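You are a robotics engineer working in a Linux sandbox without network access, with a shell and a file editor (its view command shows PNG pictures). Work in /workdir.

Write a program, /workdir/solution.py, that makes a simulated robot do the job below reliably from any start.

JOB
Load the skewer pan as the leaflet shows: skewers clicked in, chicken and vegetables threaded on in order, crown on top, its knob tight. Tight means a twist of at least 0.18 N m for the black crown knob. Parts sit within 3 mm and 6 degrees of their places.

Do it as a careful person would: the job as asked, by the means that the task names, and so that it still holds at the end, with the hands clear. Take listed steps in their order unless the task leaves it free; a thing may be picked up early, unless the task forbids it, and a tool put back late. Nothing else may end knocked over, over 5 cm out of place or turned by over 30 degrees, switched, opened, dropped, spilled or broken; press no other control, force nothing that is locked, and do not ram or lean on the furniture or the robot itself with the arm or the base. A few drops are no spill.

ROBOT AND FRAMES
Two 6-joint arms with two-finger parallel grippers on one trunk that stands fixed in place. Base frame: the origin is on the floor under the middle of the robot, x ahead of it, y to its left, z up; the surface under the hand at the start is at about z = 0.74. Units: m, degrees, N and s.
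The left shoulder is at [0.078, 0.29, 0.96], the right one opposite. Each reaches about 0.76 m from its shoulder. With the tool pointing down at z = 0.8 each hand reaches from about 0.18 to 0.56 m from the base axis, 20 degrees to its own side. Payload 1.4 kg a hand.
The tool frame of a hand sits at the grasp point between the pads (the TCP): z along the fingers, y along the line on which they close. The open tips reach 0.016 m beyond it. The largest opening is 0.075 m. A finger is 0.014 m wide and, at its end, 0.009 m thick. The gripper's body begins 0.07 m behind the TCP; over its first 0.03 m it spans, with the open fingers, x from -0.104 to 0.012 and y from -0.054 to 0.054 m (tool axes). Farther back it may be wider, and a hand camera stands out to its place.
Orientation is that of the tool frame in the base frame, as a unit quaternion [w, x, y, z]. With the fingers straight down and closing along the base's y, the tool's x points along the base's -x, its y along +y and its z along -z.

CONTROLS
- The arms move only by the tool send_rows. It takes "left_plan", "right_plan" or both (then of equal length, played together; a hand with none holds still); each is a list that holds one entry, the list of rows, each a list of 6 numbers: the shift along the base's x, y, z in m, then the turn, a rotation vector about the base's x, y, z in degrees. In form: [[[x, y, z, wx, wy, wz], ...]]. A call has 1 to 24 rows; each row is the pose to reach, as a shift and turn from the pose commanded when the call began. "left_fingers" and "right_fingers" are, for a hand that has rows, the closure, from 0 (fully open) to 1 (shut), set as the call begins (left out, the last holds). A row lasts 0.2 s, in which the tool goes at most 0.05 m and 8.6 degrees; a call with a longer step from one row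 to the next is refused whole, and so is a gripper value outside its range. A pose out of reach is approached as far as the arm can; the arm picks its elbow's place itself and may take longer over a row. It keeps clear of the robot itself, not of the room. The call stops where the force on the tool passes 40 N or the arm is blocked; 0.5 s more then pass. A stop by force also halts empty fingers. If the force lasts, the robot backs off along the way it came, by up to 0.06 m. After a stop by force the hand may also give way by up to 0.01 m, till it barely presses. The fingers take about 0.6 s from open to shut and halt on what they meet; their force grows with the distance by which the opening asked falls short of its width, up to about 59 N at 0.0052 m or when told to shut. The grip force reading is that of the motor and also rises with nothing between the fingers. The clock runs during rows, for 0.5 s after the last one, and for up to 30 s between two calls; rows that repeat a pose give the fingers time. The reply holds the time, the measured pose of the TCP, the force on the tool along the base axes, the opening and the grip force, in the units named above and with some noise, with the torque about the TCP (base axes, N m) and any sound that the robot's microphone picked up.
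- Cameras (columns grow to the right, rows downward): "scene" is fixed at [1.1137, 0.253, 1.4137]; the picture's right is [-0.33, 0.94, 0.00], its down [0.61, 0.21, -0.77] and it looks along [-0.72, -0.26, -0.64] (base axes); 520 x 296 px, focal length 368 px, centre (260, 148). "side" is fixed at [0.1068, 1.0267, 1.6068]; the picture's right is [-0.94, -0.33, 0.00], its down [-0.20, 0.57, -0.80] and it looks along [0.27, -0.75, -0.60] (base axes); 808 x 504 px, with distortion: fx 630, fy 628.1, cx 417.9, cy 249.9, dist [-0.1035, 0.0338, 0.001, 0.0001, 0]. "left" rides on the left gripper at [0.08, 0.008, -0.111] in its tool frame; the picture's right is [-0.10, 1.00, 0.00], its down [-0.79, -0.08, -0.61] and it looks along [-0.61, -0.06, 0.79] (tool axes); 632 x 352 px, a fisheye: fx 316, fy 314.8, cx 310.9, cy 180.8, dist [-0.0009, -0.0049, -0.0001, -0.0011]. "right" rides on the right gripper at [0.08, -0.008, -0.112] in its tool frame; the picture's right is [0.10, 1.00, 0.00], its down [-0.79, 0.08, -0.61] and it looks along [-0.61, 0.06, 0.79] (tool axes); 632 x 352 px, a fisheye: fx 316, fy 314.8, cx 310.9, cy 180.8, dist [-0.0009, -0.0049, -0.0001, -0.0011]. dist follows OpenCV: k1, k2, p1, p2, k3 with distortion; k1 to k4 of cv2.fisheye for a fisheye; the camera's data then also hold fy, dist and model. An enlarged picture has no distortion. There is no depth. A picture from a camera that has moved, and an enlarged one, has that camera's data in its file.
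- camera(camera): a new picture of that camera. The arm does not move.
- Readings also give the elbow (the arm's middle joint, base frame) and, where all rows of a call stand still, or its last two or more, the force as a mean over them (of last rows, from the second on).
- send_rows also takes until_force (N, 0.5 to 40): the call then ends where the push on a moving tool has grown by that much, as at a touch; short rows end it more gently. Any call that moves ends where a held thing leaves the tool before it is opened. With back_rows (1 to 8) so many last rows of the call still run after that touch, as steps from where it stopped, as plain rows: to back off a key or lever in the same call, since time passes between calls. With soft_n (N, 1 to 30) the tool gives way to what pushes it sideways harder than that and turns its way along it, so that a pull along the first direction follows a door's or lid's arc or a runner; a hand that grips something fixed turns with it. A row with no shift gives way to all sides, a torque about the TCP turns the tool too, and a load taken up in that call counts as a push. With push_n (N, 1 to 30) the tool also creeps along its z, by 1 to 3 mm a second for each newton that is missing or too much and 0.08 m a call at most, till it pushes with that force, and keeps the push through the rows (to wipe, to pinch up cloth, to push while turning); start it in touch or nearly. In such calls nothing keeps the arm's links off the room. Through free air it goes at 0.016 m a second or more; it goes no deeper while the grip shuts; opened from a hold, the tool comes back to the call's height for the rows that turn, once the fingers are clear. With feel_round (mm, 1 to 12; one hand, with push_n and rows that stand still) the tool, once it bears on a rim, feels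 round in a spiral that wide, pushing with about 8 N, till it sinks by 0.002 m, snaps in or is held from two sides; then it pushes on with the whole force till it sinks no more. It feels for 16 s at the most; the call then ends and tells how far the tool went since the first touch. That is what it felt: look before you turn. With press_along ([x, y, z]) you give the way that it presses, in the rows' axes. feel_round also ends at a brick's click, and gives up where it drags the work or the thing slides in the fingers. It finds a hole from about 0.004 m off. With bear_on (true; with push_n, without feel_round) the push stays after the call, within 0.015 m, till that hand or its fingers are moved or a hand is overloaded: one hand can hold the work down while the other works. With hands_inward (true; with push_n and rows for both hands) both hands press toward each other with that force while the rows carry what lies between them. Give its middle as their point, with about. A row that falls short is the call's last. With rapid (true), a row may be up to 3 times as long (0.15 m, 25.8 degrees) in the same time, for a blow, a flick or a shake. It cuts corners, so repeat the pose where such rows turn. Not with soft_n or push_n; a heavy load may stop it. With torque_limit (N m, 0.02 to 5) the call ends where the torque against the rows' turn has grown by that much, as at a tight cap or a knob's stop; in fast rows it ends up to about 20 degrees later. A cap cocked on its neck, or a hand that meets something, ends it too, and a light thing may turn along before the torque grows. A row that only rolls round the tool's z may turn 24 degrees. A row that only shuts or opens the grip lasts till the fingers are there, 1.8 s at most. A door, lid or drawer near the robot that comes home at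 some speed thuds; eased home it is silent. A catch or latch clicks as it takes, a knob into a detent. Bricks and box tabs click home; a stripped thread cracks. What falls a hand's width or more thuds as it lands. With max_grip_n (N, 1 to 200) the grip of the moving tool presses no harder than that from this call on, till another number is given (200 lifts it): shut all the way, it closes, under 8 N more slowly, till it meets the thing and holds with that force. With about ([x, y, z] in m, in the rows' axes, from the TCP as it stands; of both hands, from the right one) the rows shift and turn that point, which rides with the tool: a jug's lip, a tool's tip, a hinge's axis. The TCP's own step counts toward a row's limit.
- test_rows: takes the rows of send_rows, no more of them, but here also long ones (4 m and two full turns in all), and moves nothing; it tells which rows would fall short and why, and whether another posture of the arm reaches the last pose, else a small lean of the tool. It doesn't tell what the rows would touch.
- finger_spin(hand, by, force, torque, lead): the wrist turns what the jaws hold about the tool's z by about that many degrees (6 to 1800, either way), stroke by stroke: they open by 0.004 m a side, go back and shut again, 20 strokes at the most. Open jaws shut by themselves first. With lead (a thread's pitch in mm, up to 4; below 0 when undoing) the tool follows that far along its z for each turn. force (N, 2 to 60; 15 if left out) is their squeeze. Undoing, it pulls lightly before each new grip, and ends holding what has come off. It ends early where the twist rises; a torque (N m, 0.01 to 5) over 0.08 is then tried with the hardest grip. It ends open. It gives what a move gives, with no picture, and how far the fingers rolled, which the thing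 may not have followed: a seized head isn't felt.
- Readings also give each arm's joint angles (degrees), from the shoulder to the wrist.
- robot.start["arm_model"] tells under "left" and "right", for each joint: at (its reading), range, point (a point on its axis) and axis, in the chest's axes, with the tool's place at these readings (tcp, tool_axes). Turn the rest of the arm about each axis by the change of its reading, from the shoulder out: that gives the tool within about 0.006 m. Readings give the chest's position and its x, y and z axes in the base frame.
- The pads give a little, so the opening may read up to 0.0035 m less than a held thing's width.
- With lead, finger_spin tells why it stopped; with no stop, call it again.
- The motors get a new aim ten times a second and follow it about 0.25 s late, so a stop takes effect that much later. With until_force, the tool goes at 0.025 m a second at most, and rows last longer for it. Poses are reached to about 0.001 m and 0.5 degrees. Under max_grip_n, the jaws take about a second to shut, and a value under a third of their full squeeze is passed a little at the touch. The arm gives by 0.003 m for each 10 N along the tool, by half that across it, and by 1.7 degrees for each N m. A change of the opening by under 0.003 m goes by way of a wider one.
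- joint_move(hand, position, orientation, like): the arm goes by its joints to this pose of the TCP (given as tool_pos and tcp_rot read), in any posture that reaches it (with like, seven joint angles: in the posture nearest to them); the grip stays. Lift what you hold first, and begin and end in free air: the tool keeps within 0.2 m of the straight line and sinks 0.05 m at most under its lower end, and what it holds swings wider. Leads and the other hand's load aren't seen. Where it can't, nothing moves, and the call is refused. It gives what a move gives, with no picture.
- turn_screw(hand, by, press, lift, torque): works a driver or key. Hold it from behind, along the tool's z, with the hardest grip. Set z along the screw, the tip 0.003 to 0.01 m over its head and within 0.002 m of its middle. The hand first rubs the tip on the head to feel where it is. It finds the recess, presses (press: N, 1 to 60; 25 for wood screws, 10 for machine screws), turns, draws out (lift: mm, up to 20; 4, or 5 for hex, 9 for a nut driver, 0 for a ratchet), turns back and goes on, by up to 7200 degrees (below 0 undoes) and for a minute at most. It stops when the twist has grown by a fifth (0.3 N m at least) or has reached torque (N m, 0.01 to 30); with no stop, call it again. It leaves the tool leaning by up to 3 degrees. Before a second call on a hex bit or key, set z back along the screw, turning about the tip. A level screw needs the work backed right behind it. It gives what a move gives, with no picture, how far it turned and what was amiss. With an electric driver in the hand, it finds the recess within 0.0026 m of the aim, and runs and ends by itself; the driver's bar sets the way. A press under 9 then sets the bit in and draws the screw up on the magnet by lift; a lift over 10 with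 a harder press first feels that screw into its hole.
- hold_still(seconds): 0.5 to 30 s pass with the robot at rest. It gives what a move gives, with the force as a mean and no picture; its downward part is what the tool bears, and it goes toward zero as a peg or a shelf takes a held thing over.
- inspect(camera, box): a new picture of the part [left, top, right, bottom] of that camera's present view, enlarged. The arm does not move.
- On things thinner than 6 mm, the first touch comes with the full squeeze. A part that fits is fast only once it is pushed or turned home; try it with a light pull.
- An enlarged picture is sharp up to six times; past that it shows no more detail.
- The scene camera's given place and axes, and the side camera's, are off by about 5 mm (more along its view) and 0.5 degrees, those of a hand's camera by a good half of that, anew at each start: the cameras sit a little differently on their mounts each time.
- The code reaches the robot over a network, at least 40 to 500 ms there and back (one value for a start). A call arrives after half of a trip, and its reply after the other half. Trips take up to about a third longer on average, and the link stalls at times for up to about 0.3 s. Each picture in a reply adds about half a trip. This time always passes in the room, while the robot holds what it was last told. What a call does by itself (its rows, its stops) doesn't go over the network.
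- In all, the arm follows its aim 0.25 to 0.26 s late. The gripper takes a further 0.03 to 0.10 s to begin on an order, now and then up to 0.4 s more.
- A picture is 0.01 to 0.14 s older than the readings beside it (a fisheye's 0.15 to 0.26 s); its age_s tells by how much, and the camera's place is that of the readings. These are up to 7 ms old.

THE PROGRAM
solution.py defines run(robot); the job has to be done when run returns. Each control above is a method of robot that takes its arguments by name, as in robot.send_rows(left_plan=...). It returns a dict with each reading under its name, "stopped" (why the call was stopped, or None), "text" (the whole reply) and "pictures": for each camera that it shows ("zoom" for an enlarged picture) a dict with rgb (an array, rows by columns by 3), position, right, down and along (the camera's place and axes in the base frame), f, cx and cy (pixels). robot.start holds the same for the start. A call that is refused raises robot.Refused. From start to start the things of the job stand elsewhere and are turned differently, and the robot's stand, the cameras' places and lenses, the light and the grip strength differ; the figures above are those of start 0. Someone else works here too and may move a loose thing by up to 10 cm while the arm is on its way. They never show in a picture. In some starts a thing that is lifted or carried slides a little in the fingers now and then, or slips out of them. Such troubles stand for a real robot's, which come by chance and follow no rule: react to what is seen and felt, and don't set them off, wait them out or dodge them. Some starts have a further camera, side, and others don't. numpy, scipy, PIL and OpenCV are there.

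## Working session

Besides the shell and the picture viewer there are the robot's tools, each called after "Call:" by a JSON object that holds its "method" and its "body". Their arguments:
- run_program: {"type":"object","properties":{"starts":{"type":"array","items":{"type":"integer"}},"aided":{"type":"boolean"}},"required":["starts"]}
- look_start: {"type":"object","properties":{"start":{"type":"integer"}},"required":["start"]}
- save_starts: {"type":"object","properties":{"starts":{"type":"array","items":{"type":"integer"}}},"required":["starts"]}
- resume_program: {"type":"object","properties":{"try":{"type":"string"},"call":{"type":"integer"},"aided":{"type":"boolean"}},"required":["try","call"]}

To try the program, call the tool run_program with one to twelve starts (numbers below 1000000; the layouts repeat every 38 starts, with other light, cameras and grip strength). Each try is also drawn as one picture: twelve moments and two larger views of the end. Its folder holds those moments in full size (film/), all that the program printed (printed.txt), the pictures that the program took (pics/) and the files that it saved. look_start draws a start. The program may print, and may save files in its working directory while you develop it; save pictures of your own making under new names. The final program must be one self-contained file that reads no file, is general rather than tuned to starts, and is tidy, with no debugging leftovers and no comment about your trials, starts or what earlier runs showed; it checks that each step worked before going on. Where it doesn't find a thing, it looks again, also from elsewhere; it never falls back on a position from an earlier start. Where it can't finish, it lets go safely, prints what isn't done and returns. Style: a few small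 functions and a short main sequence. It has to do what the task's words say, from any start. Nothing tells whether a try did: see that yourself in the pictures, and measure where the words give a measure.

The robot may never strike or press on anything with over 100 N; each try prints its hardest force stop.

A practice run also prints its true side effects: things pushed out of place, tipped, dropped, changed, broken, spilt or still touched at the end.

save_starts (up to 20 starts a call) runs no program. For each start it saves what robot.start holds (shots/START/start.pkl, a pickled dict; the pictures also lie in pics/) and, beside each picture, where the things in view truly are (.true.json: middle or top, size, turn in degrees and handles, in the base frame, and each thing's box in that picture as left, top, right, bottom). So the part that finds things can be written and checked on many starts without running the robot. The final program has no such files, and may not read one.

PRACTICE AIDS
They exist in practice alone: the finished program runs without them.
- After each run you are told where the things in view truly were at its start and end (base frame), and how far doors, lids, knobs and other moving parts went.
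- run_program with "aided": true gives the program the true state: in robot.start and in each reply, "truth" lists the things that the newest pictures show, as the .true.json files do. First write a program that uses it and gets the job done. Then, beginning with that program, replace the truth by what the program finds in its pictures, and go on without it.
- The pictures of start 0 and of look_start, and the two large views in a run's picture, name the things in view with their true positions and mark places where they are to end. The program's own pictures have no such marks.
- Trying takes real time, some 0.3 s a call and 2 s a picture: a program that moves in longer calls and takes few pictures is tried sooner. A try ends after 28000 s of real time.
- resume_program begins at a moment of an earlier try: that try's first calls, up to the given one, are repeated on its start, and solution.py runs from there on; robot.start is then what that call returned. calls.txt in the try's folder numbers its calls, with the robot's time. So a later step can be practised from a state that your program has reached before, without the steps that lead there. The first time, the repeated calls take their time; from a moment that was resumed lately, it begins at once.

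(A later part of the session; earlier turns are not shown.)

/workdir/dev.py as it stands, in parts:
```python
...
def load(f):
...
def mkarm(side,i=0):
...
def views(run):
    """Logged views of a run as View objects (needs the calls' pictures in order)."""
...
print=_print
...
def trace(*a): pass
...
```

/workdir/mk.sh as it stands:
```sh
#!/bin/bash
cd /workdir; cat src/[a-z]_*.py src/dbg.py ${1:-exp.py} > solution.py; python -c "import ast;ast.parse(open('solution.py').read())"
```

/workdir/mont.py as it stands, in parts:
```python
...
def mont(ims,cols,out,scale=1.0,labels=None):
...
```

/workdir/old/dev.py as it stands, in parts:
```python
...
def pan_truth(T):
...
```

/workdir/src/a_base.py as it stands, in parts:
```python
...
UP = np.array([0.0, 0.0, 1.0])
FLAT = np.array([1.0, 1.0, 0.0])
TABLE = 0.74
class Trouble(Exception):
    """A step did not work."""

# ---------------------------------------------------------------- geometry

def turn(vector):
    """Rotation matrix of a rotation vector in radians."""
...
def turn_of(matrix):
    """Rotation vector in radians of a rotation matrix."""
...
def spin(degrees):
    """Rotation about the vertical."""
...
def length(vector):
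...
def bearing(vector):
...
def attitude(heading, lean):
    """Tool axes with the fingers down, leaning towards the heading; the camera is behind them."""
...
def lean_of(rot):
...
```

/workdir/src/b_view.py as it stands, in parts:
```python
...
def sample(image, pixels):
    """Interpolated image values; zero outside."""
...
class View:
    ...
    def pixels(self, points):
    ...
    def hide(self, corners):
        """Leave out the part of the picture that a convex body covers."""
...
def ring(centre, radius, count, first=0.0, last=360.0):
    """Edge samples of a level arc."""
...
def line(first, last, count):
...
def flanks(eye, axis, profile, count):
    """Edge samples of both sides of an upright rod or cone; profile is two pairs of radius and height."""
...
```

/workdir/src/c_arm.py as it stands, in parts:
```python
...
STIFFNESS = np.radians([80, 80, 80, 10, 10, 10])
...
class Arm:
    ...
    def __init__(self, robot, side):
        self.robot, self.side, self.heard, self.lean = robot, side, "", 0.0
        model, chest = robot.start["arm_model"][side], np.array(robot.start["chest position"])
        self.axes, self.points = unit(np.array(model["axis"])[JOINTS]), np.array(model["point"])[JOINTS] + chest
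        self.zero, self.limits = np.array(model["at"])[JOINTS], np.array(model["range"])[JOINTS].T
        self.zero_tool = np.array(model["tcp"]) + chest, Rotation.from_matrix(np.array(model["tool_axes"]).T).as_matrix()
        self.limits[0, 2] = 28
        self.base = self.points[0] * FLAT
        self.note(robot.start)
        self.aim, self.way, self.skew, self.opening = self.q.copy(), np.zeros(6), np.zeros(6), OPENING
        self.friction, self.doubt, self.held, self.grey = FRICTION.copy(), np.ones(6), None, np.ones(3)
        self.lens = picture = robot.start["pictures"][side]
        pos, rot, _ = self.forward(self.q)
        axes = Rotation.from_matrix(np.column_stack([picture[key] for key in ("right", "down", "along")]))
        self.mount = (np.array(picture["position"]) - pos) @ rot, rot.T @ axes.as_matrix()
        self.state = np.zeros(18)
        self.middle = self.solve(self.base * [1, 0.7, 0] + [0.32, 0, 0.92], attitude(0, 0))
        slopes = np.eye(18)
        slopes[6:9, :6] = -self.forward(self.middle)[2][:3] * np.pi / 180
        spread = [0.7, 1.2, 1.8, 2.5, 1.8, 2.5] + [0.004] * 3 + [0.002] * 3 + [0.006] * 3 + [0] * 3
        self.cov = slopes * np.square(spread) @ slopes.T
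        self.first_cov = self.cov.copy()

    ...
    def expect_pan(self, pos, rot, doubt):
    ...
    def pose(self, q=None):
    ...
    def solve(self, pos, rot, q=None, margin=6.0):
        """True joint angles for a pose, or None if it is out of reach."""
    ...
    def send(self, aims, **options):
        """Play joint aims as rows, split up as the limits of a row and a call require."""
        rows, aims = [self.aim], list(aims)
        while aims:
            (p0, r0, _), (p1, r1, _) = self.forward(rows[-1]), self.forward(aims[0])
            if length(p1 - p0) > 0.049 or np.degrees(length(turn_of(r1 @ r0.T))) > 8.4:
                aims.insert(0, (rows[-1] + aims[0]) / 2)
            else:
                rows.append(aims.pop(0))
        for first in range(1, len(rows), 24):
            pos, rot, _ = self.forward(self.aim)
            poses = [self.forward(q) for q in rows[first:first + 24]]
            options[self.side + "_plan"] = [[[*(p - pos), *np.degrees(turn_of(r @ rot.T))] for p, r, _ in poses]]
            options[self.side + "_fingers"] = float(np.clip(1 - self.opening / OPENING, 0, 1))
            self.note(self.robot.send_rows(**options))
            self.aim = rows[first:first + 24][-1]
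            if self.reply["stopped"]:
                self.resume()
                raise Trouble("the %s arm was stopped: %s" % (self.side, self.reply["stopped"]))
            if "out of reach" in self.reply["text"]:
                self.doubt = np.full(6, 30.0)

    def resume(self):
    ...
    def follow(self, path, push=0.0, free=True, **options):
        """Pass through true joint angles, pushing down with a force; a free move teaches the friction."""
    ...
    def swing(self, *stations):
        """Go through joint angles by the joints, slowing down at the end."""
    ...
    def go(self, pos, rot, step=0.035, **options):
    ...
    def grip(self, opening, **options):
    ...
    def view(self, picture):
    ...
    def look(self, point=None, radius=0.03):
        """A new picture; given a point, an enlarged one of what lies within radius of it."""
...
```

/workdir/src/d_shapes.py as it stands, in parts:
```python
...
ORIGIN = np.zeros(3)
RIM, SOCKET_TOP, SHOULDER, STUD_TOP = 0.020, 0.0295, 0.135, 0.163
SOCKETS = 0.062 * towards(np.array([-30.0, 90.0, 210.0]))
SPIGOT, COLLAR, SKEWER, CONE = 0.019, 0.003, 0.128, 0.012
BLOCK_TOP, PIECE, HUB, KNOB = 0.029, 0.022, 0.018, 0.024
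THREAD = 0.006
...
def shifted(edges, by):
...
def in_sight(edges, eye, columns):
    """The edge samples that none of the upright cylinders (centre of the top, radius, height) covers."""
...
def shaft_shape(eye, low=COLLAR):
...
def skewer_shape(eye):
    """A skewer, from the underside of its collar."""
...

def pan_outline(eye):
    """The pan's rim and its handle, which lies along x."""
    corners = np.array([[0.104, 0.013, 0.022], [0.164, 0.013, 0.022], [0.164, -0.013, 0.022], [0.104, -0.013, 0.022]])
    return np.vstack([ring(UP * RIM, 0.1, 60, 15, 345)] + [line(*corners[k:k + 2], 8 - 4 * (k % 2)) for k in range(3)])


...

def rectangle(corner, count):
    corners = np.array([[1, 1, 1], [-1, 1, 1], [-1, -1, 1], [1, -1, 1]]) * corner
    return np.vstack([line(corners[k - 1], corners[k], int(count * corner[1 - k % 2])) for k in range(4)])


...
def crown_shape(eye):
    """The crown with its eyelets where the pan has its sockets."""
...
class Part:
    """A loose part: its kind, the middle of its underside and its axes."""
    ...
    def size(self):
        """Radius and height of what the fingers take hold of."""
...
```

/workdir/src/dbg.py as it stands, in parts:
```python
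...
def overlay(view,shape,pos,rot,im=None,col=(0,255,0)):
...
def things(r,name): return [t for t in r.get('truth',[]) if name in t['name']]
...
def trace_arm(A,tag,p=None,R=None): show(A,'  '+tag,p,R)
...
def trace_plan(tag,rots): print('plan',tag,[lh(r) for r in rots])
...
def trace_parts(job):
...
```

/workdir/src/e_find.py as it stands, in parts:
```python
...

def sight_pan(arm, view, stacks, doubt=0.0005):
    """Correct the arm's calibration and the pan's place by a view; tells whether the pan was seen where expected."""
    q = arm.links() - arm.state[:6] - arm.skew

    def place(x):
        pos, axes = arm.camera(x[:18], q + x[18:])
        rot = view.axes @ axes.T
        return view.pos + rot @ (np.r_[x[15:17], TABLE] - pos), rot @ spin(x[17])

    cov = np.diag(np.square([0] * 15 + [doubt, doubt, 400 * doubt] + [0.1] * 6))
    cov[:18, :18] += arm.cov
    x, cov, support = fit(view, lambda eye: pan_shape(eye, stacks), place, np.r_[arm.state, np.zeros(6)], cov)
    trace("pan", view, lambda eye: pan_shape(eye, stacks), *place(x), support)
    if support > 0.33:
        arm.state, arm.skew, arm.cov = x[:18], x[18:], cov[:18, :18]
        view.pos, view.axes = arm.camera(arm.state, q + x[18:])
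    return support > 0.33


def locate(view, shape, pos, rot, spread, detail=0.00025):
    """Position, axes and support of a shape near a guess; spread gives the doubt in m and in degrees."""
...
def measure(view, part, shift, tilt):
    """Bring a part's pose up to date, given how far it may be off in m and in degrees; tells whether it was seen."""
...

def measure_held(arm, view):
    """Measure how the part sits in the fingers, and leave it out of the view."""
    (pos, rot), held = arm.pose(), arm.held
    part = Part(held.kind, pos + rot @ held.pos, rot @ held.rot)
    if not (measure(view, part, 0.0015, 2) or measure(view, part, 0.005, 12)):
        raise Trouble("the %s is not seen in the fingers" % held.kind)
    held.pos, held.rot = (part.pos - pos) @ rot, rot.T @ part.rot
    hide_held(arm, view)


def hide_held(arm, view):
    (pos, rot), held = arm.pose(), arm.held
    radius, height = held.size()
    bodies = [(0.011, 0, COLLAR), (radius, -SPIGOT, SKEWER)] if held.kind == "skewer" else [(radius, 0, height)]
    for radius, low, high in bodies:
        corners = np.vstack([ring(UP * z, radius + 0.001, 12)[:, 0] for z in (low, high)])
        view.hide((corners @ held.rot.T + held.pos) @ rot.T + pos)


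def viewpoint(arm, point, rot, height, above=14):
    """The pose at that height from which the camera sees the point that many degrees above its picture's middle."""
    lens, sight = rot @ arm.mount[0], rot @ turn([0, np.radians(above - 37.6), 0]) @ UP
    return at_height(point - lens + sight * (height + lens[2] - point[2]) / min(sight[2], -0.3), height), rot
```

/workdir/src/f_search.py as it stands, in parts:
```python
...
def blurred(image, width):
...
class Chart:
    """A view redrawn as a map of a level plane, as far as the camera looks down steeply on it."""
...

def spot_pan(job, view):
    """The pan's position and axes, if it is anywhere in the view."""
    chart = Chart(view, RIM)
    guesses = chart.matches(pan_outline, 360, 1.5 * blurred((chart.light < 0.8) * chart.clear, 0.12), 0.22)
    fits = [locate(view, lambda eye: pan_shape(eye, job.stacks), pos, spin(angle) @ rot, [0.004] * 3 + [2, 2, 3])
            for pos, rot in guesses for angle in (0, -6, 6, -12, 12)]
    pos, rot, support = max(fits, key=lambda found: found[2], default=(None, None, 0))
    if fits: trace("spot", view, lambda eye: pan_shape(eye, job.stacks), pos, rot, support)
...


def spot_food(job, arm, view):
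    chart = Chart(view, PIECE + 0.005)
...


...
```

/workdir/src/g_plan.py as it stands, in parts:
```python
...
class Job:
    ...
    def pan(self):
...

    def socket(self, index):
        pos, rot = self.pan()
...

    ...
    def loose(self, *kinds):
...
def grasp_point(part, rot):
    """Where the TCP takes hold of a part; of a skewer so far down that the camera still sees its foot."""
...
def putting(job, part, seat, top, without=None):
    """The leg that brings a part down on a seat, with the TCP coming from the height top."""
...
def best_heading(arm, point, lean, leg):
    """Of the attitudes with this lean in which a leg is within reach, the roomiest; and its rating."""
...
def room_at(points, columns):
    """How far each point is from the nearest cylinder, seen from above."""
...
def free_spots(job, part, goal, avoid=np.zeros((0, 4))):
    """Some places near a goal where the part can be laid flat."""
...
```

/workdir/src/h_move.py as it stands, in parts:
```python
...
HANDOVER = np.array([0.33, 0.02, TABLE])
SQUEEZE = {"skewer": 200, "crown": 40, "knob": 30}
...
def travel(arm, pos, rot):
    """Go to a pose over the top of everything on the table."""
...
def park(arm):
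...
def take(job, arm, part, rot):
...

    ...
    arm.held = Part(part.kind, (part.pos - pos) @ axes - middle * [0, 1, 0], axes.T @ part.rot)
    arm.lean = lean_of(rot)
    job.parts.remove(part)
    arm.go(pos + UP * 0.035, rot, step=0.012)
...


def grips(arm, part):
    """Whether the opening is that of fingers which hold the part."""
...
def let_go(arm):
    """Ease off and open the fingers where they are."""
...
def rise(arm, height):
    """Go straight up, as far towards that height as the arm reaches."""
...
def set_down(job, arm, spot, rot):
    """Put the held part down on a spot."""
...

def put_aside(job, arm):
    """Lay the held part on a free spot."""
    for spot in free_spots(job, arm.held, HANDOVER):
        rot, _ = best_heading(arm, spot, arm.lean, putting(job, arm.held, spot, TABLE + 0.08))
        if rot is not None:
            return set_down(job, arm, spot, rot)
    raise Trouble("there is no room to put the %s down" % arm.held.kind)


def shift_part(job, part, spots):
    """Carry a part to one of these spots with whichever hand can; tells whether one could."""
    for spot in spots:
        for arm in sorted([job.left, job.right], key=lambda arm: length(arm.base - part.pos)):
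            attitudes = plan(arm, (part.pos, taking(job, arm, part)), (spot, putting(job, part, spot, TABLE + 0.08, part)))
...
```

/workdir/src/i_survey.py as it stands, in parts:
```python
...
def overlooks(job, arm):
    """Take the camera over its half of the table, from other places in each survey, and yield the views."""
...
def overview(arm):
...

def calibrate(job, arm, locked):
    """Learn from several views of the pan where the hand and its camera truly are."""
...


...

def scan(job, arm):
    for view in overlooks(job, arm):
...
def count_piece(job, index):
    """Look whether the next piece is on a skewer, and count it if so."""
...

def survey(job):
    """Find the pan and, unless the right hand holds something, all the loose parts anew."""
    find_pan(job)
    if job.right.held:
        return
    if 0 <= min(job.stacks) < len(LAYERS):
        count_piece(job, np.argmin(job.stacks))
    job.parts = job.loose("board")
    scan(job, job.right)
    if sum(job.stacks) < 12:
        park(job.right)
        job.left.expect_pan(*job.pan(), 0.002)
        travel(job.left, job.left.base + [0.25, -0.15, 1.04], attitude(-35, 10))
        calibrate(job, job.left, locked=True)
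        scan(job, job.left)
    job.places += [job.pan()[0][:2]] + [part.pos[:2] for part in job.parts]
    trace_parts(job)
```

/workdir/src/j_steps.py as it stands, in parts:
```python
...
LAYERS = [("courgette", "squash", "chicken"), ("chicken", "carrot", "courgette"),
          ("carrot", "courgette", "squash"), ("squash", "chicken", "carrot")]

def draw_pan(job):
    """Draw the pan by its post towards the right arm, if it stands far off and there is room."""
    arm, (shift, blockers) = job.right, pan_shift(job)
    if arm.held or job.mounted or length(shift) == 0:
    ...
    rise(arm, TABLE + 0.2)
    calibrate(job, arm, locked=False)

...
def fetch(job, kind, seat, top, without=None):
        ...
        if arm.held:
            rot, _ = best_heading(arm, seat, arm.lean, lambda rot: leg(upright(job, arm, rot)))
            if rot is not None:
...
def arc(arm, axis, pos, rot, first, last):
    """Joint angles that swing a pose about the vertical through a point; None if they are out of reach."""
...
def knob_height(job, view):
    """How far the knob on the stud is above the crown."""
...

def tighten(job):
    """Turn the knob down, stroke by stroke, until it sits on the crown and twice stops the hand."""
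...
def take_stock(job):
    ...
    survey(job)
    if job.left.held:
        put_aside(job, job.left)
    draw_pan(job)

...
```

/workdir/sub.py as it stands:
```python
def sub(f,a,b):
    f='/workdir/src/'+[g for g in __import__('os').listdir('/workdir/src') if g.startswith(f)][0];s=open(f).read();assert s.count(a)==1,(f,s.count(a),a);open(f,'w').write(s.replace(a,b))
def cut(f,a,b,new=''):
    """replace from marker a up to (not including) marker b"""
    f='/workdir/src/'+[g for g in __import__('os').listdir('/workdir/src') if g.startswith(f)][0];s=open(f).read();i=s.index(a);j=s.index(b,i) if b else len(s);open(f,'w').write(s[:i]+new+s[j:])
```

```bash
cd /workdir && for s in 5 9; do echo == $s; sed -n '/STEP crown/,$p' runs/028_start$s/log.txt | grep -vE "tint|peaks" | cut -c1-130 | head -22; done; grep -vE "tint" runs/028_start15/log.txt | cut -c1-130 | head -24
```

```text
== 5
STEP crown 230.2
plan crown [(15, -1)]
  [86] crown 0.96 [ 329.7 -305.1  738.0] [-0.4  0.1 38.6]
  [87] crown 0.92 [ 330.6 -304.7  737.3] [-0.7  0.1 38.1]
  grasp t 240.1 err [-1.5 -0.7  2.1] [-0.0  0.0  0.0] F [0.0, 1.6, 5.0] gap 0.0483 []
  lifted t 245.1 p [ 322.0 -304.9  793.9] F [-0.5, 0.3, -7.3] gap 0.0236 []
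plan deliver [(15, -15)]
  [88] crown 0.15 [ 489.6 -103.3  931.5] [-0.5  1.3 23.5]
  [89] crown 0.30 [ 483.3 -101.4  926.3] [-3.9 -5.1 22.5]
TROUBLE Looking again, as the crown is not seen in the fingers
  [90] spot 0.60 [ 490.8 -104.8  742.4] [ 0.8 -0.2 24.4]
  [91] spot 0.64 [ 487.4 -106.2  740.4] [  0.0  -0.3 -96.0]
  [92] pan 0.64 [ 487.3 -105.9  740.3] [  0.1   0.1 -95.7]
  [93] pan 0.66 [ 488.6 -105.4  741.3] [  0.2  -0.2 -95.7]
  [94] pan 0.51 [ 487.0 -105.2  741.3] [  0.3   0.0 -95.7]
  [95] pan 0.44 [ 487.9 -105.3  740.1] [  0.0  -0.0 -95.6]
  [96] pan 0.56 [ 486.4 -105.2  739.7] [ -0.1   0.0 -95.5]
STEP crown 295.4
plan deliver [(15, -15)]
  [97] crown 0.17 [ 489.0 -103.2  934.6] [-0.5  2.0 23.7]
  [98] crown 0.33 [ 481.8 -101.2  930.5] [-2.9 -4.5 23.2]
TROUBLE Looking again, as the crown is not seen in the fingers
== 9
STEP crown 204.8
plan crown [(15, -17)]
  [73] crown 0.94 [ 364.9 -393.1  740.8] [ -0.2   0.4 117.0]
  [74] crown 0.89 [ 364.9 -394.2  740.0] [ -0.3   0.5 116.6]
  grasp t 213.1 err [-0.7  2.9  1.4] [-0.1  0.2  0.1] F [-0.4, 1.9, 4.0] gap 0.0486 []
  lifted t 217.2 p [ 359.2 -389.7  796.2] F [0.3, 2.6, -5.9] gap 0.0247 []
plan deliver [(15, 54)]
  [75] crown 0.81 [ 518.1 -272.7  933.6] [  -0.1    0.4 -173.1]
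  [76] pan 0.07 [ 513.2 -269.6  739.2] [ -0.1   0.2 -52.8]
TROUBLE Looking again, as the pan is not where it was
  [77] spot 0.37 [ 556.0 -324.3  739.3] [  2.2   1.5 163.8]
  [78] spot 0.19 [ 185.0 -123.7  739.0] [  -1.1   -1.3 -114.5]
   SOUND 125 ['right hand out of reach, approached as far as the arm can: row 6 (row 6: joint 4 at its end (1 is at the shoulder);
  [79] spot 0.60 [ 550.4 -326.2  747.0] [ -0.6   0.9 -51.8]
  [80] spot 0.24 [ 542.1 -321.2  743.9] [   0.4    0.7 -111.0]
  [81] spot 0.66 [ 556.4 -316.9  744.7] [  -3.3    2.8 -174.4]
  [82] pan 0.71 [ 561.5 -321.7  739.8] [  -0.4   -0.1 -173.5]
  [83] pan 0.53 [ 561.6 -321.1  738.0] [  -0.3    0.1 -173.6]
  [84] pan 0.43 [ 562.6 -325.6  737.6] [  -0.5   -0.1 -174.0]
  [85] pan 0.64 [ 562.8 -322.9  741.0] [   0.2   -0.2 -173.4]
STEP crown 271.0
TROUBLE Looking again, as there is no room to put the crown down
  peaks pan [([0.51, -0.36], 0.24), ([0.57, -0.32], 0.24), ([0.48, -0.24], 0.22)]
  [1] spot 0.14 [ 569.3 -325.7  740.5] [ -0.6   1.9 126.7]
  peaks pan [([0.62, 0.02], 0.38), ([0.58, -0.02], 0.26), ([0.65, -0.01], 0.24)]
  [2] spot 0.37 [624.6  22.6 742.6] [ -1.1   0.9 -42.8]
   SOUND 6 ['right hand out of reach, approached as far as the arm can: row 9 (row 9: joint 4 at its end (1 is at the shoulder); s
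  peaks pan []
  peaks pan [([0.6, -0.47], 0.23), ([0.64, -0.51], 0.2), ([0.62, -0.43], 0.15)]
  [3] spot 0.13 [ 601.0 -469.1  739.5] [  -1.4   -1.3 -126.7]
  peaks pan [([0.67, 0.05], 0.49), ([0.66, -0.01], 0.31), ([0.27, -0.04], 0.28)]
  [4] spot 0.51 [665.1  44.3 736.6] [  1.3  -0.0 -46.1]
  peaks pan [([0.58, 0.05], 0.27), ([0.64, 0.01], 0.27), ([0.67, -0.01], 0.2)]
  [5] spot 0.26 [632.3  12.3 729.5] [   0.2   -1.0 -115.5]
  peaks pan [([0.62, 0.04], 0.2), ([0.6, -0.03], 0.19), ([0.59, 0.07], 0.16)]
  peaks pan [([0.59, -0.01], 0.16)]
  peaks pan [([0.58, 0.05], 0.34), ([0.63, 0.02], 0.3), ([0.66, 0.05], 0.3)]
  [6] spot 0.31 [637.6  29.9 752.5] [  2.3   0.3 -89.3]
TROUBLE Looking again, as the right hand has lost sight of the pan
  peaks pan [([0.56, -0.34], 0.27), ([0.56, -0.32], 0.26), ([0.51, -0.37], 0.25)]
  [7] spot 0.13 [ 564.0 -333.2  739.1] [  -2.7   -2.8 -114.8]
   SOUND 23 ['right hand out of reach, approached as far as the arm can: row 7 (row 7: joint 4 at its end (1 is at the shoulder); 
  peaks pan [([0.61, 0.02], 0.24), ([0.12, -0.22], 0.23), ([0.57, -0.03], 0.21)]
  [8] spot 0.39 [619.1  16.9 744.9] [ -2.6   3.1 -44.0]
  peaks pan []
  peaks pan [([0.58, -0.45], 0.23), ([0.58, -0.47], 0.23), ([0.62, -0.52], 0.2)]
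```

```bash
cd /workdir && python mont.py pics/m.png 3 0.5 runs/028_start5/t087_crown.jpg runs/028_start5/t088_crown.jpg runs/028_start5/t089_crown.jpg runs/028_start9/t076_pan.jpg runs/028_start9/t077_spot.jpg runs/028_start9/t082_pan.jpg runs/028_start15/t004_spot.jpg runs/028_start15/t005_spot.jpg runs/028_start15/t006_spot.jpg; sed -n '/plan drag/,/STEP crown/p' runs/028_start9/log.txt | cut -c1-140
```

```text
plan drag[-59.0 -92.8  -0.0] [(30, 13)]
  [67] pan 0.64 [ 583.8 -184.3  739.9] [  0.2  -0.1 -84.2]
  drag t 179.7 err [ 7.4 18.4 -4.1] [ 0.6 -1.2  4.0] F [12.3, 7.0, -4.1] gap 0.0117 []
  drag t 181.4 err [-8.9 -2.0 -4.5] [0.6 0.7 3.7] F [9.9, 5.6, -5.3] gap 0.0117 []
  peaks pan [([0.52, -0.28], 0.53), ([0.47, -0.21], 0.23), ([0.52, -0.21], 0.22)]
  [68] spot 0.74 [ 518.7 -274.8  740.5] [ -0.0  -0.1 -53.2]
  [69] pan 0.73 [ 518.6 -274.8  740.6] [ -0.0  -0.1 -53.3]
  [70] pan 0.73 [ 518.4 -274.8  740.2] [ -0.1  -0.0 -53.3]
  [71] pan 0.71 [ 517.8 -274.1  739.7] [ -0.1   0.3 -53.3]
  [72] pan 0.74 [ 518.7 -274.1  740.0] [ -0.0  -0.0 -52.8]
STEP crown 204.8
```

View /workdir/pics/m.png

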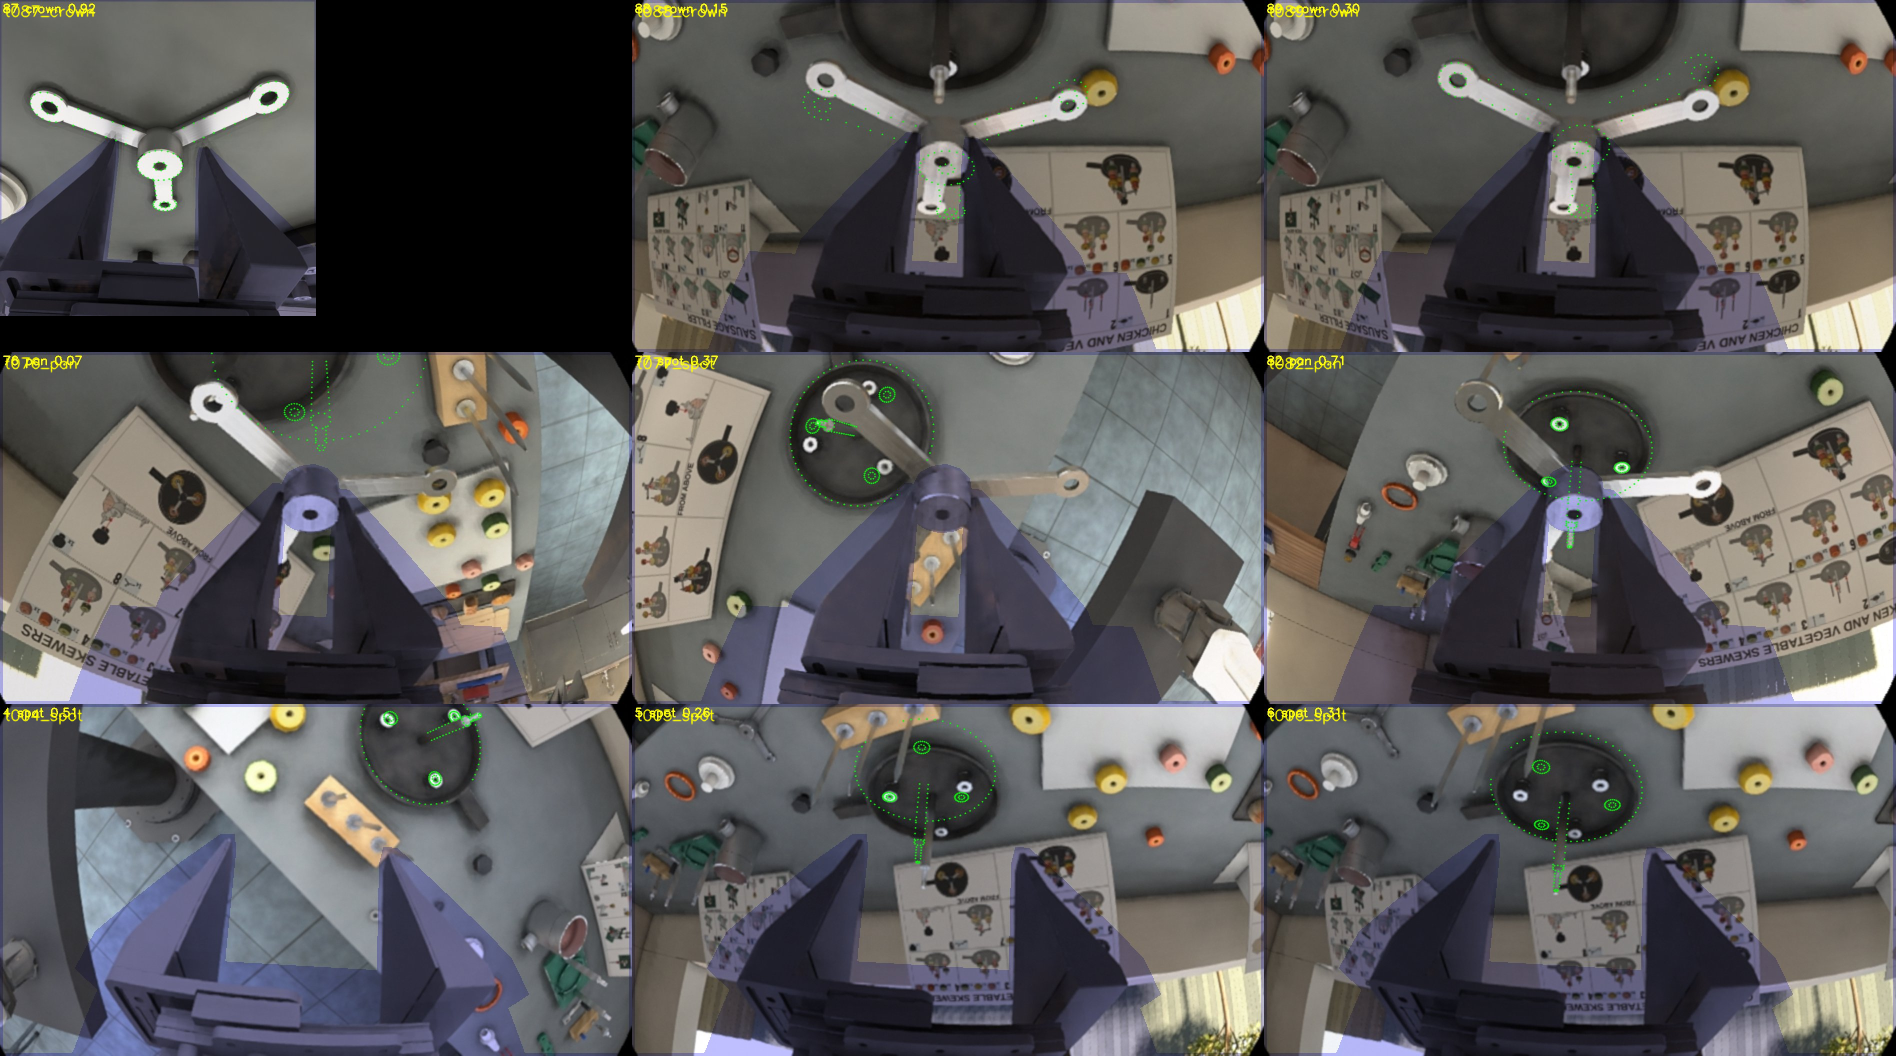

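```bash
cd /workdir && python - <<'E'
from sub import *
cut('d_','def pan_outline','def rectangle','''def rim_shape(eye):
    return ring(UP * RIM, 0.1, 60)


def handle_shape(eye):
    """The pan's handle, which lies along x."""
    corners = np.array([[0.104, 0.013, 0.022], [0.164, 0.013, 0.022], [0.164, -0.013, 0.022], [0.104, -0.013, 0.022]])
    return np.vstack([line(*corners[k:k + 2], 12 - 6 * (k % 2)) for k in range(3)])


def pan_shape(eye, stacks, crowned):
    """The pan with its handle along x; stacks tells for each socket how many pieces it holds, -1 if no skewer."""
    parts, columns = [rim_shape(eye), flanks(eye, ORIGIN, [(0.006, 0.03), (0.006, SHOULDER)], 12)], [(UP * SHOULDER, 0.005, SHOULDER)]
    if crowned:
        parts.append(shifted(crown_shape(eye - UP * SHOULDER), UP * SHOULDER))
        columns += [(UP * (SHOULDER + HUB), 0.012, HUB), (UP * (SHOULDER + HUB + KNOB), 0.008, KNOB)]
    else:
        parts += [ring(UP * SHOULDER, 0.006, 10), ring(UP * STUD_TOP, 0.002, 6),
                  flanks(eye, ORIGIN, [(0.003, SHOULDER + 0.005), (0.003, STUD_TOP - 0.003)], 5)]
    for socket, count in zip(SOCKETS + UP * SOCKET_TOP, stacks):
        if count < 0:
            parts += [ring(socket, 0.01, 24), ring(socket, 0.0045, 8)]
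        elif count == 0:
            parts.append(shifted(skewer_shape(eye - socket), socket))
        else:
            parts.append(shifted(shaft_shape(eye - socket, COLLAR + PIECE * count), socket))
            columns.append((socket + UP * (COLLAR + PIECE * count), 0.025, PIECE * count))
    return in_sight(np.vstack(parts), eye, columns)


''')
sub('g_','''    def socket(self, index):''','''    def pan_shape(self, eye):
        return pan_shape(eye, self.stacks, "crown" in self.mounted)

    def socket(self, index):''')
import re,glob
for f in glob.glob('/workdir/src/*.py'):
    s=open(f).read();t=s
    t=t.replace('lambda eye: pan_shape(eye, stacks)','job.pan_shape').replace('lambda eye: pan_shape(eye, job.stacks)','job.pan_shape')
    t=t.replace('def sight_pan(arm, view, stacks, doubt','def sight_pan(job, arm, view, doubt')
    t=re.sub(r'sight_pan\((arm|A), ?(view|arm\.look\(\)|A\.look\(\)), ?job\.stacks',r'sight_pan(job, \1, \2',t)
    if t!=s: open(f,'w').write(t)
cut('f_','def spot_pan','def spot_food','''def spot_pan(job, view, *guesses):
    """The pan's position and, but for a third of a turn, its axes, if it is anywhere in the view."""
    chart, fits = Chart(view, RIM), [(None, None, 0.4)]
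    matches = chart.matches(rim_shape, 1, 1.5 * blurred((chart.light < 0.8) * chart.clear, 0.12), 0.22)
    for guess in [pos for pos, _ in matches] + list(guesses):
        pos, rot, support = locate(view, rim_shape, guess, np.eye(3), [0.012, 0.012, 0.008, 2, 2, 0.01])
        if support > 0.3:
            fits += [locate(view, job.pan_shape, pos, rot @ spin(angle), [0.003] * 3 + [1.5, 1.5, 4])
                     for angle in range(0, 120, 10)]
    pos, rot, support = max(fits, key=lambda found: found[2])
    if pos is not None: trace("spot", view, job.pan_shape, pos, rot, support)
    return None if pos is None else (pos, rot)


''')
E
grep -n "sight_pan" src/*.py | cut -c1-150
cat > s7.py <<'E'
from dev import *
import time
for run in sys.argv[1:]:
    V=[v for v in views(run) if not v.log['zoom']][:int(os.environ.get('N',16))]
    job=types.SimpleNamespace(pan_shape=lambda eye:pan_shape(eye,[-1]*3,False));out=[];t0=time.time()
    for v in V:
        T=v.log['truth']
        if not T or not things({'truth':T},'skewer pan'): out.append('?');continue
        c,yaw=pan_truth({'truth':things({'truth':T},'skewer pan')})
        vis=sample(v.clear,v.pixels(rim_shape(0)[:,0]+c)).mean()
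        f=spot_pan(job,v,*([c+[.02,-.015,0]] if os.environ.get('G') else []))
        if f is None: out.append('-(%.1f)'%vis);continue
        s=locate(v,job.pan_shape,*f,[.001]*3+[1,1,1])[2]
        h=[locate(v,handle_shape,f[0],f[1]@spin(a),[.001]*3+[.1,.1,1])[2] for a in (0,120,240)]
        k=int(np.round((yaw-bearing(f[1][:,0]))/120))%3
        out.append('%d/%d s%.2f h%.1f:%.1f'%(length((f[0]-c)*FLAT)*1000,(bearing(f[1][:,0])-yaw+60)%120-60,s,h[k],max(h[k-1],h[k-2])))
    print(run,'%.1fs'%((time.time()-t0)/len(V)),' | '.join(out))
E
(python s7.py 028_start15 028_start5 028_start0 & python s7.py 028_start9 027_start2 026_start0; wait)
```

```text
src/dbg.py:64:            if q is not None and length((p-A.base)*FLAT)>.17: A.swing(q);ok=sight_pan(job, A, A.look());break
src/e_find.py:5:def sight_pan(job, arm, view, doubt=0.0005):
src/h_move.py:98:    if not sight_pan(job, arm, view, 0.0003 if close else 0.002) and not close:
src/i_survey.py:41:            seen.append(locked and sight_pan(job, arm, view))
src/j_steps.py:30:    if not sight_pan(job, arm, arm.look(), 0.002):
src/j_steps.py:196:    if not sight_pan(job, arm, arm.look(), 0.002):
src/j_steps.py:202:            sight_pan(job, arm, view, 0.001)
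028_start15 0.7s -(0.1) | 19/1 s0.68 h0.6:0.0 | -(0.5) | -(0.0) | 22/2 s0.52 h0.3:0.0 | 17/1 s0.69 h0.9:0.1 | -(1.0) | -(1.0) | 18/2 s0.65 h0.9:0.0 | -(0.5) | -(0.7) | -(0.5) | -(0.0) | 18/2 s0.71 h0.6:0.0 | 15/2 s0.61 h0.7:0.1 | -(1.0)
028_start5 0.5s -(0.4) | 23/-1 s0.50 h0.0:0.1 | 15/-1 s0.72 h0.6:0.3 | 3/-1 s0.71 h0.7:0.2 | -(1.0) | 5/0 s0.61 h0.4:0.1 | -(1.0) | 3/1 s0.65 h0.7:0.1 | -(0.3) | 2/1 s0.69 h0.0:0.0 | 3/2 s0.66 h0.8:0.3 | -(0.0) | 3/1 s0.53 h0.3:0.0 | 8/-2 s0.69 h0.5:0.1 | -(1.0) | -(1.0)
028_start0 0.6s -(0.5) | 7/-1 s0.50 h0.0:0.1 | 1/0 s0.63 h0.6:0.2 | 3/0 s0.66 h0.6:0.1 | -(1.0) | 13/0 s0.52 h0.4:0.0 | -(1.0) | 5/0 s0.59 h0.7:0.2 | -(0.5) | 10/1 s0.59 h0.0:0.0 | 3/0 s0.69 h0.5:0.2 | -(0.0) | 3/0 s0.63 h0.5:0.1 | 15/0 s0.69 h0.6:0.1 | -(1.0) | -(1.0)
028_start9 0.7s 8/-1 s0.74 h0.5:0.1 | 21/-1 s0.53 h0.7:0.1 | 4/0 s0.76 h0.4:0.4 | -(1.0) | 7/0 s0.51 h0.6:0.0 | -(1.0) | 3/0 s0.67 h0.7:0.1 | 4/0 s0.78 h0.5:0.1 | -(0.4) | 7/0 s0.72 h0.6:0.0 | -(0.0) | 9/3 s0.71 h0.0:0.1 | -(1.0) | -(1.0) | -(1.0) | 3/0 s0.72 h0.5:0.2
027_start2 0.6s 8/-7 s0.55 h0.2:0.0 | 2/-2 s0.52 h0.6:0.2 | 14/-1 s0.51 h0.6:0.0 | 1/-2 s0.60 h0.0:0.0 | 5/-1 s0.53 h0.7:0.1 | 6/0 s0.65 h0.5:0.0 | 4/-1 s0.51 h0.0:0.1 | 11/0 s0.61 h0.6:0.0 | -(0.1) | 4/-1 s0.61 h0.3:0.0 | 21/0 s0.46 h0.4:0.0 | -(1.0) | -(1.0) | -(1.0) | 1/-1 s0.77 h0.4:0.0 | -(0.0)
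026_start0 0.6s -(0.4) | 12/-1 s0.55 h0.5:0.1 | -(1.0) | -(1.0) | 22/0 s0.55 h0.0:0.0 | 32/-3 s0.52 h0.5:0.1 | 24/-5 s0.52 h0.3:0.1 | 25/-4 s0.52 h0.0:0.1 | 31/-3 s0.61 h0.6:0.3 | -(0.0) | 13/-1 s0.56 h0.4:0.0 | 15/0 s0.72 h0.5:0.1 | -(1.0) | -(1.0) | -(0.0) | 6/-1 s0.71 h0.0:0.1
```

```bash
cd /workdir && export G=1; (python s7.py 028_start15 028_start5 028_start0 & python s7.py 028_start9 027_start2 026_start0; wait)
```

```text
028_start15 0.9s -(0.1) | 19/1 s0.68 h0.6:0.0 | -(0.5) | -(0.0) | 22/2 s0.52 h0.3:0.0 | 17/1 s0.69 h0.9:0.1 | 20/1 s0.60 h0.9:0.2 | 19/2 s0.72 h1.0:0.0 | 18/2 s0.65 h0.9:0.0 | 20/0 s0.67 h0.7:0.0 | 19/1 s0.70 h0.9:0.0 | -(0.5) | -(0.0) | 18/2 s0.71 h0.6:0.0 | 15/2 s0.61 h0.7:0.1 | 21/1 s0.55 h0.8:0.2
028_start5 1.0s 20/-4 s0.67 h0.3:0.1 | 23/-1 s0.54 h0.0:0.1 | 15/-1 s0.72 h0.6:0.3 | 3/-1 s0.71 h0.7:0.2 | 4/0 s0.67 h0.9:0.2 | 4/0 s0.60 h0.6:0.1 | 5/1 s0.63 h0.6:0.1 | 3/1 s0.65 h0.7:0.1 | -(0.3) | 2/1 s0.69 h0.0:0.0 | 3/2 s0.66 h0.8:0.3 | -(0.0) | 3/1 s0.53 h0.3:0.0 | 8/-2 s0.69 h0.5:0.1 | 7/1 s0.62 h0.2:0.1 | 10/0 s0.61 h0.9:0.2
028_start0 1.1s 8/1 s0.82 h0.4:0.0 | 9/0 s0.57 h0.0:0.1 | 1/0 s0.63 h0.6:0.2 | 3/0 s0.66 h0.6:0.1 | 12/1 s0.53 h0.4:0.1 | 2/0 s0.61 h0.4:0.0 | 6/0 s0.62 h0.6:0.2 | 5/0 s0.59 h0.7:0.2 | 5/0 s0.67 h0.5:0.0 | 10/1 s0.59 h0.0:0.0 | 3/0 s0.69 h0.5:0.2 | -(0.0) | 8/0 s0.65 h0.4:0.1 | 15/0 s0.69 h0.6:0.1 | 8/0 s0.72 h0.7:0.0 | 10/0 s0.61 h0.8:0.1
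028_start9 1.3s 8/-1 s0.74 h0.5:0.1 | 5/-1 s0.53 h0.7:0.1 | 4/0 s0.76 h0.4:0.4 | 8/-1 s0.66 h0.8:0.2 | 9/0 s0.56 h0.7:0.0 | 3/0 s0.65 h0.6:0.3 | 3/0 s0.67 h0.7:0.1 | 4/0 s0.78 h0.5:0.1 | 10/-6 s0.79 h0.0:0.0 | 7/0 s0.72 h0.6:0.0 | -(0.0) | 9/3 s0.71 h0.0:0.1 | 34/6 s0.52 h0.1:0.2 | 11/0 s0.59 h0.4:0.2 | 10/0 s0.57 h0.8:0.2 | 3/0 s0.72 h0.5:0.2
027_start2 1.1s 6/-2 s0.69 h0.5:0.0 | 8/-2 s0.52 h0.5:0.3 | 14/-1 s0.51 h0.6:0.0 | 2/-2 s0.63 h0.0:0.0 | 12/-2 s0.57 h0.4:0.2 | 6/-1 s0.69 h0.5:0.0 | 4/-1 s0.53 h0.0:0.1 | 11/0 s0.61 h0.6:0.0 | -(0.1) | 4/-1 s0.61 h0.3:0.0 | 1/0 s0.55 h0.8:0.0 | 3/0 s0.69 h0.5:0.0 | 15/1 s0.64 h1.0:0.1 | 11/0 s0.70 h0.9:0.1 | 1/-1 s0.77 h0.4:0.0 | -(0.0)
026_start0 1.0s 8/0 s0.79 h0.5:0.0 | 12/-1 s0.55 h0.5:0.1 | 18/-2 s0.50 h0.7:0.1 | 21/-3 s0.54 h0.7:0.2 | 15/-3 s0.64 h0.0:0.0 | 15/-3 s0.61 h0.8:0.2 | 17/-3 s0.71 h0.6:0.0 | 26/-6 s0.68 h0.0:0.0 | 31/-3 s0.63 h0.6:0.3 | -(0.0) | 12/-3 s0.68 h0.4:0.1 | 15/0 s0.72 h0.5:0.1 | 18/-1 s0.54 h0.8:0.1 | 25/-2 s0.61 h0.8:0.2 | -(0.0) | 6/-1 s0.71 h0.0:0.1
```

```bash
cd /workdir && python - <<'E'
from sub import *
sub('f_','''                     for angle in range(0, 120, 10)]''','''                     for angle in job.right.state[17] + np.arange(-60, 60, 10)]''')
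cut('i_','def calibrate','def scan','''def calibrate(job, arm):
    """Learn from several views of the pan where the hand and its camera truly are; returns these views."""
    arm.cov[:15, :15] += 0.2 * arm.first_cov[:15, :15]
    middle, views, seen = np.r_[arm.state[15:17], TABLE], [], False
    for swerve, lean, height in (0, 10, 1.02), (-45, 0, 1.0), (-15, 30, 1.02), (45, 0, 1.0), (15, 20, 1.08), (0, 15, 1.0):
        poses = (viewpoint(arm, middle + UP * 0.03, attitude(bearing(middle - arm.base) + swerve, lean + more), height)
                 for more in range(0, 50, 5))
        postures = (arm.solve(pos, rot, arm.middle) for pos, rot in poses if length((pos - arm.base) * FLAT) > 0.2)
        q = next((q for q in postures if q is not None), None)
        if q is not None:
            arm.swing(q)
            view = overview(arm)
            if arm is job.right and not views and (found := spot_pan(job, view, middle)):
                arm.expect_pan(*found, 0.04)
            seen = (arm is job.left or views or found) and sight_pan(job, arm, view)
            views += [view] if seen else []
    if len(views) < 2 or not seen:
        raise Trouble("the %s hand has lost sight of the pan" % arm.side)
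    return views


def find_pan(job):
    """Search for the pan, calibrate the right arm by it and tell by the handle which socket is which."""
    job.surveys += 1
    park(job.left)
    found = next(filter(None, (spot_pan(job, view) for view in overlooks(job, job.right))), None)
    if found is None:
        raise Trouble("the pan is not found")
    job.right.expect_pan(*found, 0.04)
    views, (pos, rot) = calibrate(job, job.right), job.pan()
    votes = [sum(locate(view, handle_shape, pos, rot @ spin(third), [0.002] * 3 + [0.1, 0.1, 1])[2] for view in views)
             for third in (0, 120, 240)]
    trace_arm(job.right, "votes %s" % np.round(votes, 1))
    job.right.state[17] += 120 * np.argmax(np.add(votes, [max(job.stacks) >= 0, 0, 0]))


''')
cut('i_','def survey(job)',None,'''def survey(job):
    """Find the pan, free the hands and find all the loose parts anew."""
    find_pan(job)
    if job.right.held and job.right.held.kind == "skewer":
        return
    if 0 <= min(job.stacks) < len(LAYERS) and not job.right.held:
        count_piece(job, np.argmin(job.stacks))
    for arm in job.right, job.left:
        if arm.held:
            put_aside(job, arm)
    if "knob" in job.mounted:
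        return
    job.parts = job.loose("board")
    park(job.left)
    scan(job, job.right)
    if sum(job.stacks) < 12:
        park(job.right)
        job.left.expect_pan(*job.pan(), 0.002)
        travel(job.left, job.left.base + [0.25, -0.15, 1.04], attitude(-35, 10))
        calibrate(job, job.left)
        scan(job, job.left)
    job.places += [job.pan()[0][:2]] + [part.pos[:2] for part in job.parts]
    trace_parts(job)
''')
sub('j_','calibrate(job, arm, locked=False)','calibrate(job, arm)')
sub('j_','''    if job.left.held:
        put_aside(job, job.left)
''','')
cut('e_','def measure_held','def viewpoint','''def measure_held(arm, view):
    """Measure how the part sits in the fingers, in which it may have slid or turned, and leave it out of the view."""
    (pos, rot), held = arm.pose(), arm.held
    part = Part(held.kind, pos + rot @ held.pos, rot @ held.rot)
    if not measure(view, part, 0.0015, 2) or part.support < 0.7 * held.support:
        axes = [rot[:, 1]] + [part.rot[:, 2]] * (held.kind in ("crown", "knob"))
        turns = [turn(axis * angle) for axis in axes for angle in np.radians([0, -8, 8, -16, 16, -25, 25])]
        guesses = [Part(held.kind, pos + change @ (part.pos - pos), change @ part.rot) for change in turns]
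        part = max([part] + [guess for guess in guesses if measure(view, guess, 0.004, 4)], key=lambda guess: guess.support)
    if part.support == 0:
        raise Trouble("the %s is not seen in the fingers" % held.kind)
    held.pos, held.rot, held.support = (part.pos - pos) @ rot, rot.T @ part.rot, part.support
    hide_held(arm, view)


def hide_held(arm, view):
    (pos, rot), held = arm.pose(), arm.held
    radius, height = held.size()
    bodies = [(radius, [UP * -SPIGOT * (held.kind == "skewer"), UP * height])]
    bodies += [(0.011, [ORIGIN, UP * COLLAR])] * (held.kind == "skewer")
    bodies += [(0.009, [ORIGIN, eyelet + UP * 0.004]) for eyelet in SOCKETS if held.kind == "crown"]
    for radius, ends in bodies:
        corners = np.vstack([ring(end, radius + 0.001, 12)[:, 0] for end in ends])
        view.hide((corners @ held.rot.T + held.pos) @ rot.T + pos)


''')
sub('h_','''    arm.lean = lean_of(rot)
''','''    arm.held.support, arm.origin = 0.7, (part.pos, rot)
''')
cut('h_','def put_aside','def shift_part','''def put_aside(job, arm):
    """Lay the held part back where it came from, or on a free spot if the pan is there now."""
    spot, rot = arm.origin
    if room_at(spot, job.columns()[:4]) > max(radius for _, radius in arm.held.columns()):
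        return set_down(job, arm, spot, rot)
    for spot in free_spots(job, arm.held, HANDOVER):
        rot, _ = best_heading(arm, spot, lean_of(arm.origin[1]), putting(job, arm.held, spot, TABLE + 0.08))
        if rot is not None:
            return set_down(job, arm, spot, rot)
    raise Trouble("there is no room to put the %s down" % arm.held.kind)


''')
sub('j_','best_heading(arm, seat, arm.lean, lambda','best_heading(arm, seat, lean_of(arm.origin[1]), lambda')
sub('c_','self.robot, self.side, self.heard, self.lean = robot, side, "", 0.0','self.robot, self.side, self.heard, self.origin = robot, side, "", None')
cut('j_','def tighten','# ------','''def turn_knob(arm, path):
    """Grip the knob, turn it along a path a little at a time and let go; tells whether it has resisted enough."""
    arm.grip(0, max_grip_n=SQUEEZE["knob"])
    if not grips(arm, Part("knob", ORIGIN)):
        raise Trouble("the fingers have missed the knob")
    twists = []
    for first in range(1, len(path), 3):
        arm.follow(path[first:first + 3], push=1.0, free=False)
        axis = arm.pose()[1][:, 2]
        twist = (-axis @ arm.reply[arm.side + "_torque"] - arm.friction[5] * STIFFNESS[5]) / -axis[2]
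        twists.append(twist)
        if twist > TIGHT:
            break
    trace_arm(arm, "stroke %s %s" % (np.array(twists) * 100, arm.friction * 100))
    let_go(arm)
    return twist > TIGHT


def tighten(job):
    """Turn the knob down, stroke by stroke, until it sits on the crown and is tight."""
    def stroke(first, last, height):
        seat = job.pan()[0] + UP * (SHOULDER + HUB + height)
        return arc(arm, seat, grasp_point(Part("knob", seat), rot), rot, first, last)

    arm, height, tight = job.right, THREAD, False
    heading = bearing(job.pan()[0] - arm.base)
    for half, lean in product((90, 60, 30), range(0, 55, 5)):
        rot = attitude(heading, lean)
        if stroke(half, -half, 0.03) and stroke(half, -half, 0):
            break
    else:
        raise Trouble("the knob is out of reach")
    trace_plan("tighten %d" % half, [rot])
    arm.opening = 0.05
    travel(arm, *arm.pose(stroke(half, half, 0.03)[0]))
    for _ in range(1500 // half):
        view = arm.look(job.pan()[0] + UP * 0.16, 0.08)
        if not sight_pan(job, arm, view, 0.002):
            raise Trouble("the pan is not where it was")
        height = max(knob_height(job, view), 0)
        trace_arm(arm, "knob height %.1f pan %.1f" % (height * 1000, arm.state[17]))
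        if tight and height < 0.0015:
            job.mounted.append("tight")
            return rise(arm, TABLE + 0.22)
        arm.go(*arm.pose(stroke(half, half, height)[0]), step=0.012, free=False)
        tight = turn_knob(arm, stroke(half, -half, height))
        arm.follow(stroke(bearing(-arm.pose()[1][:, 0] @ spin(heading)), half, height), free=False)
    raise Trouble("the knob does not get tight")


''')
sub('j_','''

def draw_pan''','''
TIGHT = 0.26


def draw_pan''')
sub('c_','''            if "out of reach" in self.reply["text"]:
''','''            if "out of reach" in self.reply["text"]:
                trace_arm(self, "REACH %s" % np.array(rows[first:first + 24])[:, 2])
''')
E
python - <<'E'
import sys;sys.path.insert(0,'/workdir')
from dev import *
V=views('028_start5');import time
for v in V:
    l=v.log
    if .02<l['gap']<.03 and not l['zoom']:
        pos,rot=l['tool'];break
A=mkarm('right');A.pose=lambda:(pos,rot)
R=turn(np.radians([-.5,1.3,23.5]));A.held=Part('crown',(np.array([.4896,-.1033,.9315])-pos)@rot,rot.T@R);A.held.support=.7
t=time.time();measure_held(A,v);print(A.held.support,np.degrees(turn_of(rot@A.held.rot)),(pos+rot@A.held.pos)*1000,time.time()-t)
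E
./mk.sh
```

```text
Traceback (most recent call last):
  File "<stdin>", line 10, in <module>
  File "/workdir/src/e_find.py", line 63, in measure_held
    raise Trouble("the %s is not seen in the fingers" % held.kind)
dev.Trouble: the crown is not seen in the fingers
```

```bash
cd /workdir && python - <<'E'
import sys;sys.path.insert(0,'/workdir')
from dev import *
V=views('028_start5');import time
for v in V:
    l=v.log
    if .02<l['gap']<.03 and not l['zoom']:
        pos,rot=l['tool'];break
print(v.file,pos,len(V),len(pickle.load(open('runs/028_start5/views.pkl','rb'))))
R=turn(np.radians([-.5,1.3,23.5]));p=np.array([.4896,-.1033,.9315]);ims=[]
for a in (-25,-16,-12,-8,0,8,12,16):
    f=locate(v,crown_shape,p,spin(a)@R,[.004]*3+[4,4,7]);print(a,f[0]*1000,np.degrees(turn_of(f[1])),f[2]);ims.append(overlay(v,crown_shape,*f[:2])[50:500,300:1000])
mont(ims,4,'pics/m.png',.7)
E
```

```text
/workdir/runs/028_start5/pics/124_right.png [ 0.36 -0.15  1.02] 99 99
-25 [ 487.15 -102.32  928.51] [-2.89  2.87 -5.77] 0.16473617
-16 [485.07 -95.35 929.85] [-1.95  0.42  0.36] 0.20206942
-12 [485.28 -96.37 930.66] [-2.52 -1.26  4.54] 0.21245623
-8 [487.97 -99.91 931.47] [-1.49  2.26  8.80] 0.1418891
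0 [484.84 -95.70 930.24] [-2.44 -0.71 29.63] 0.20137192
8 [486.24 -97.91 931.16] [-3.05 -2.72 34.75] 0.160885
12 [485.44 -95.93 930.68] [-3.67 -0.94 42.44] 0.20438729
16 [485.17 -95.06 931.54] [-2.50 -3.08 45.19] 0.22561908
```

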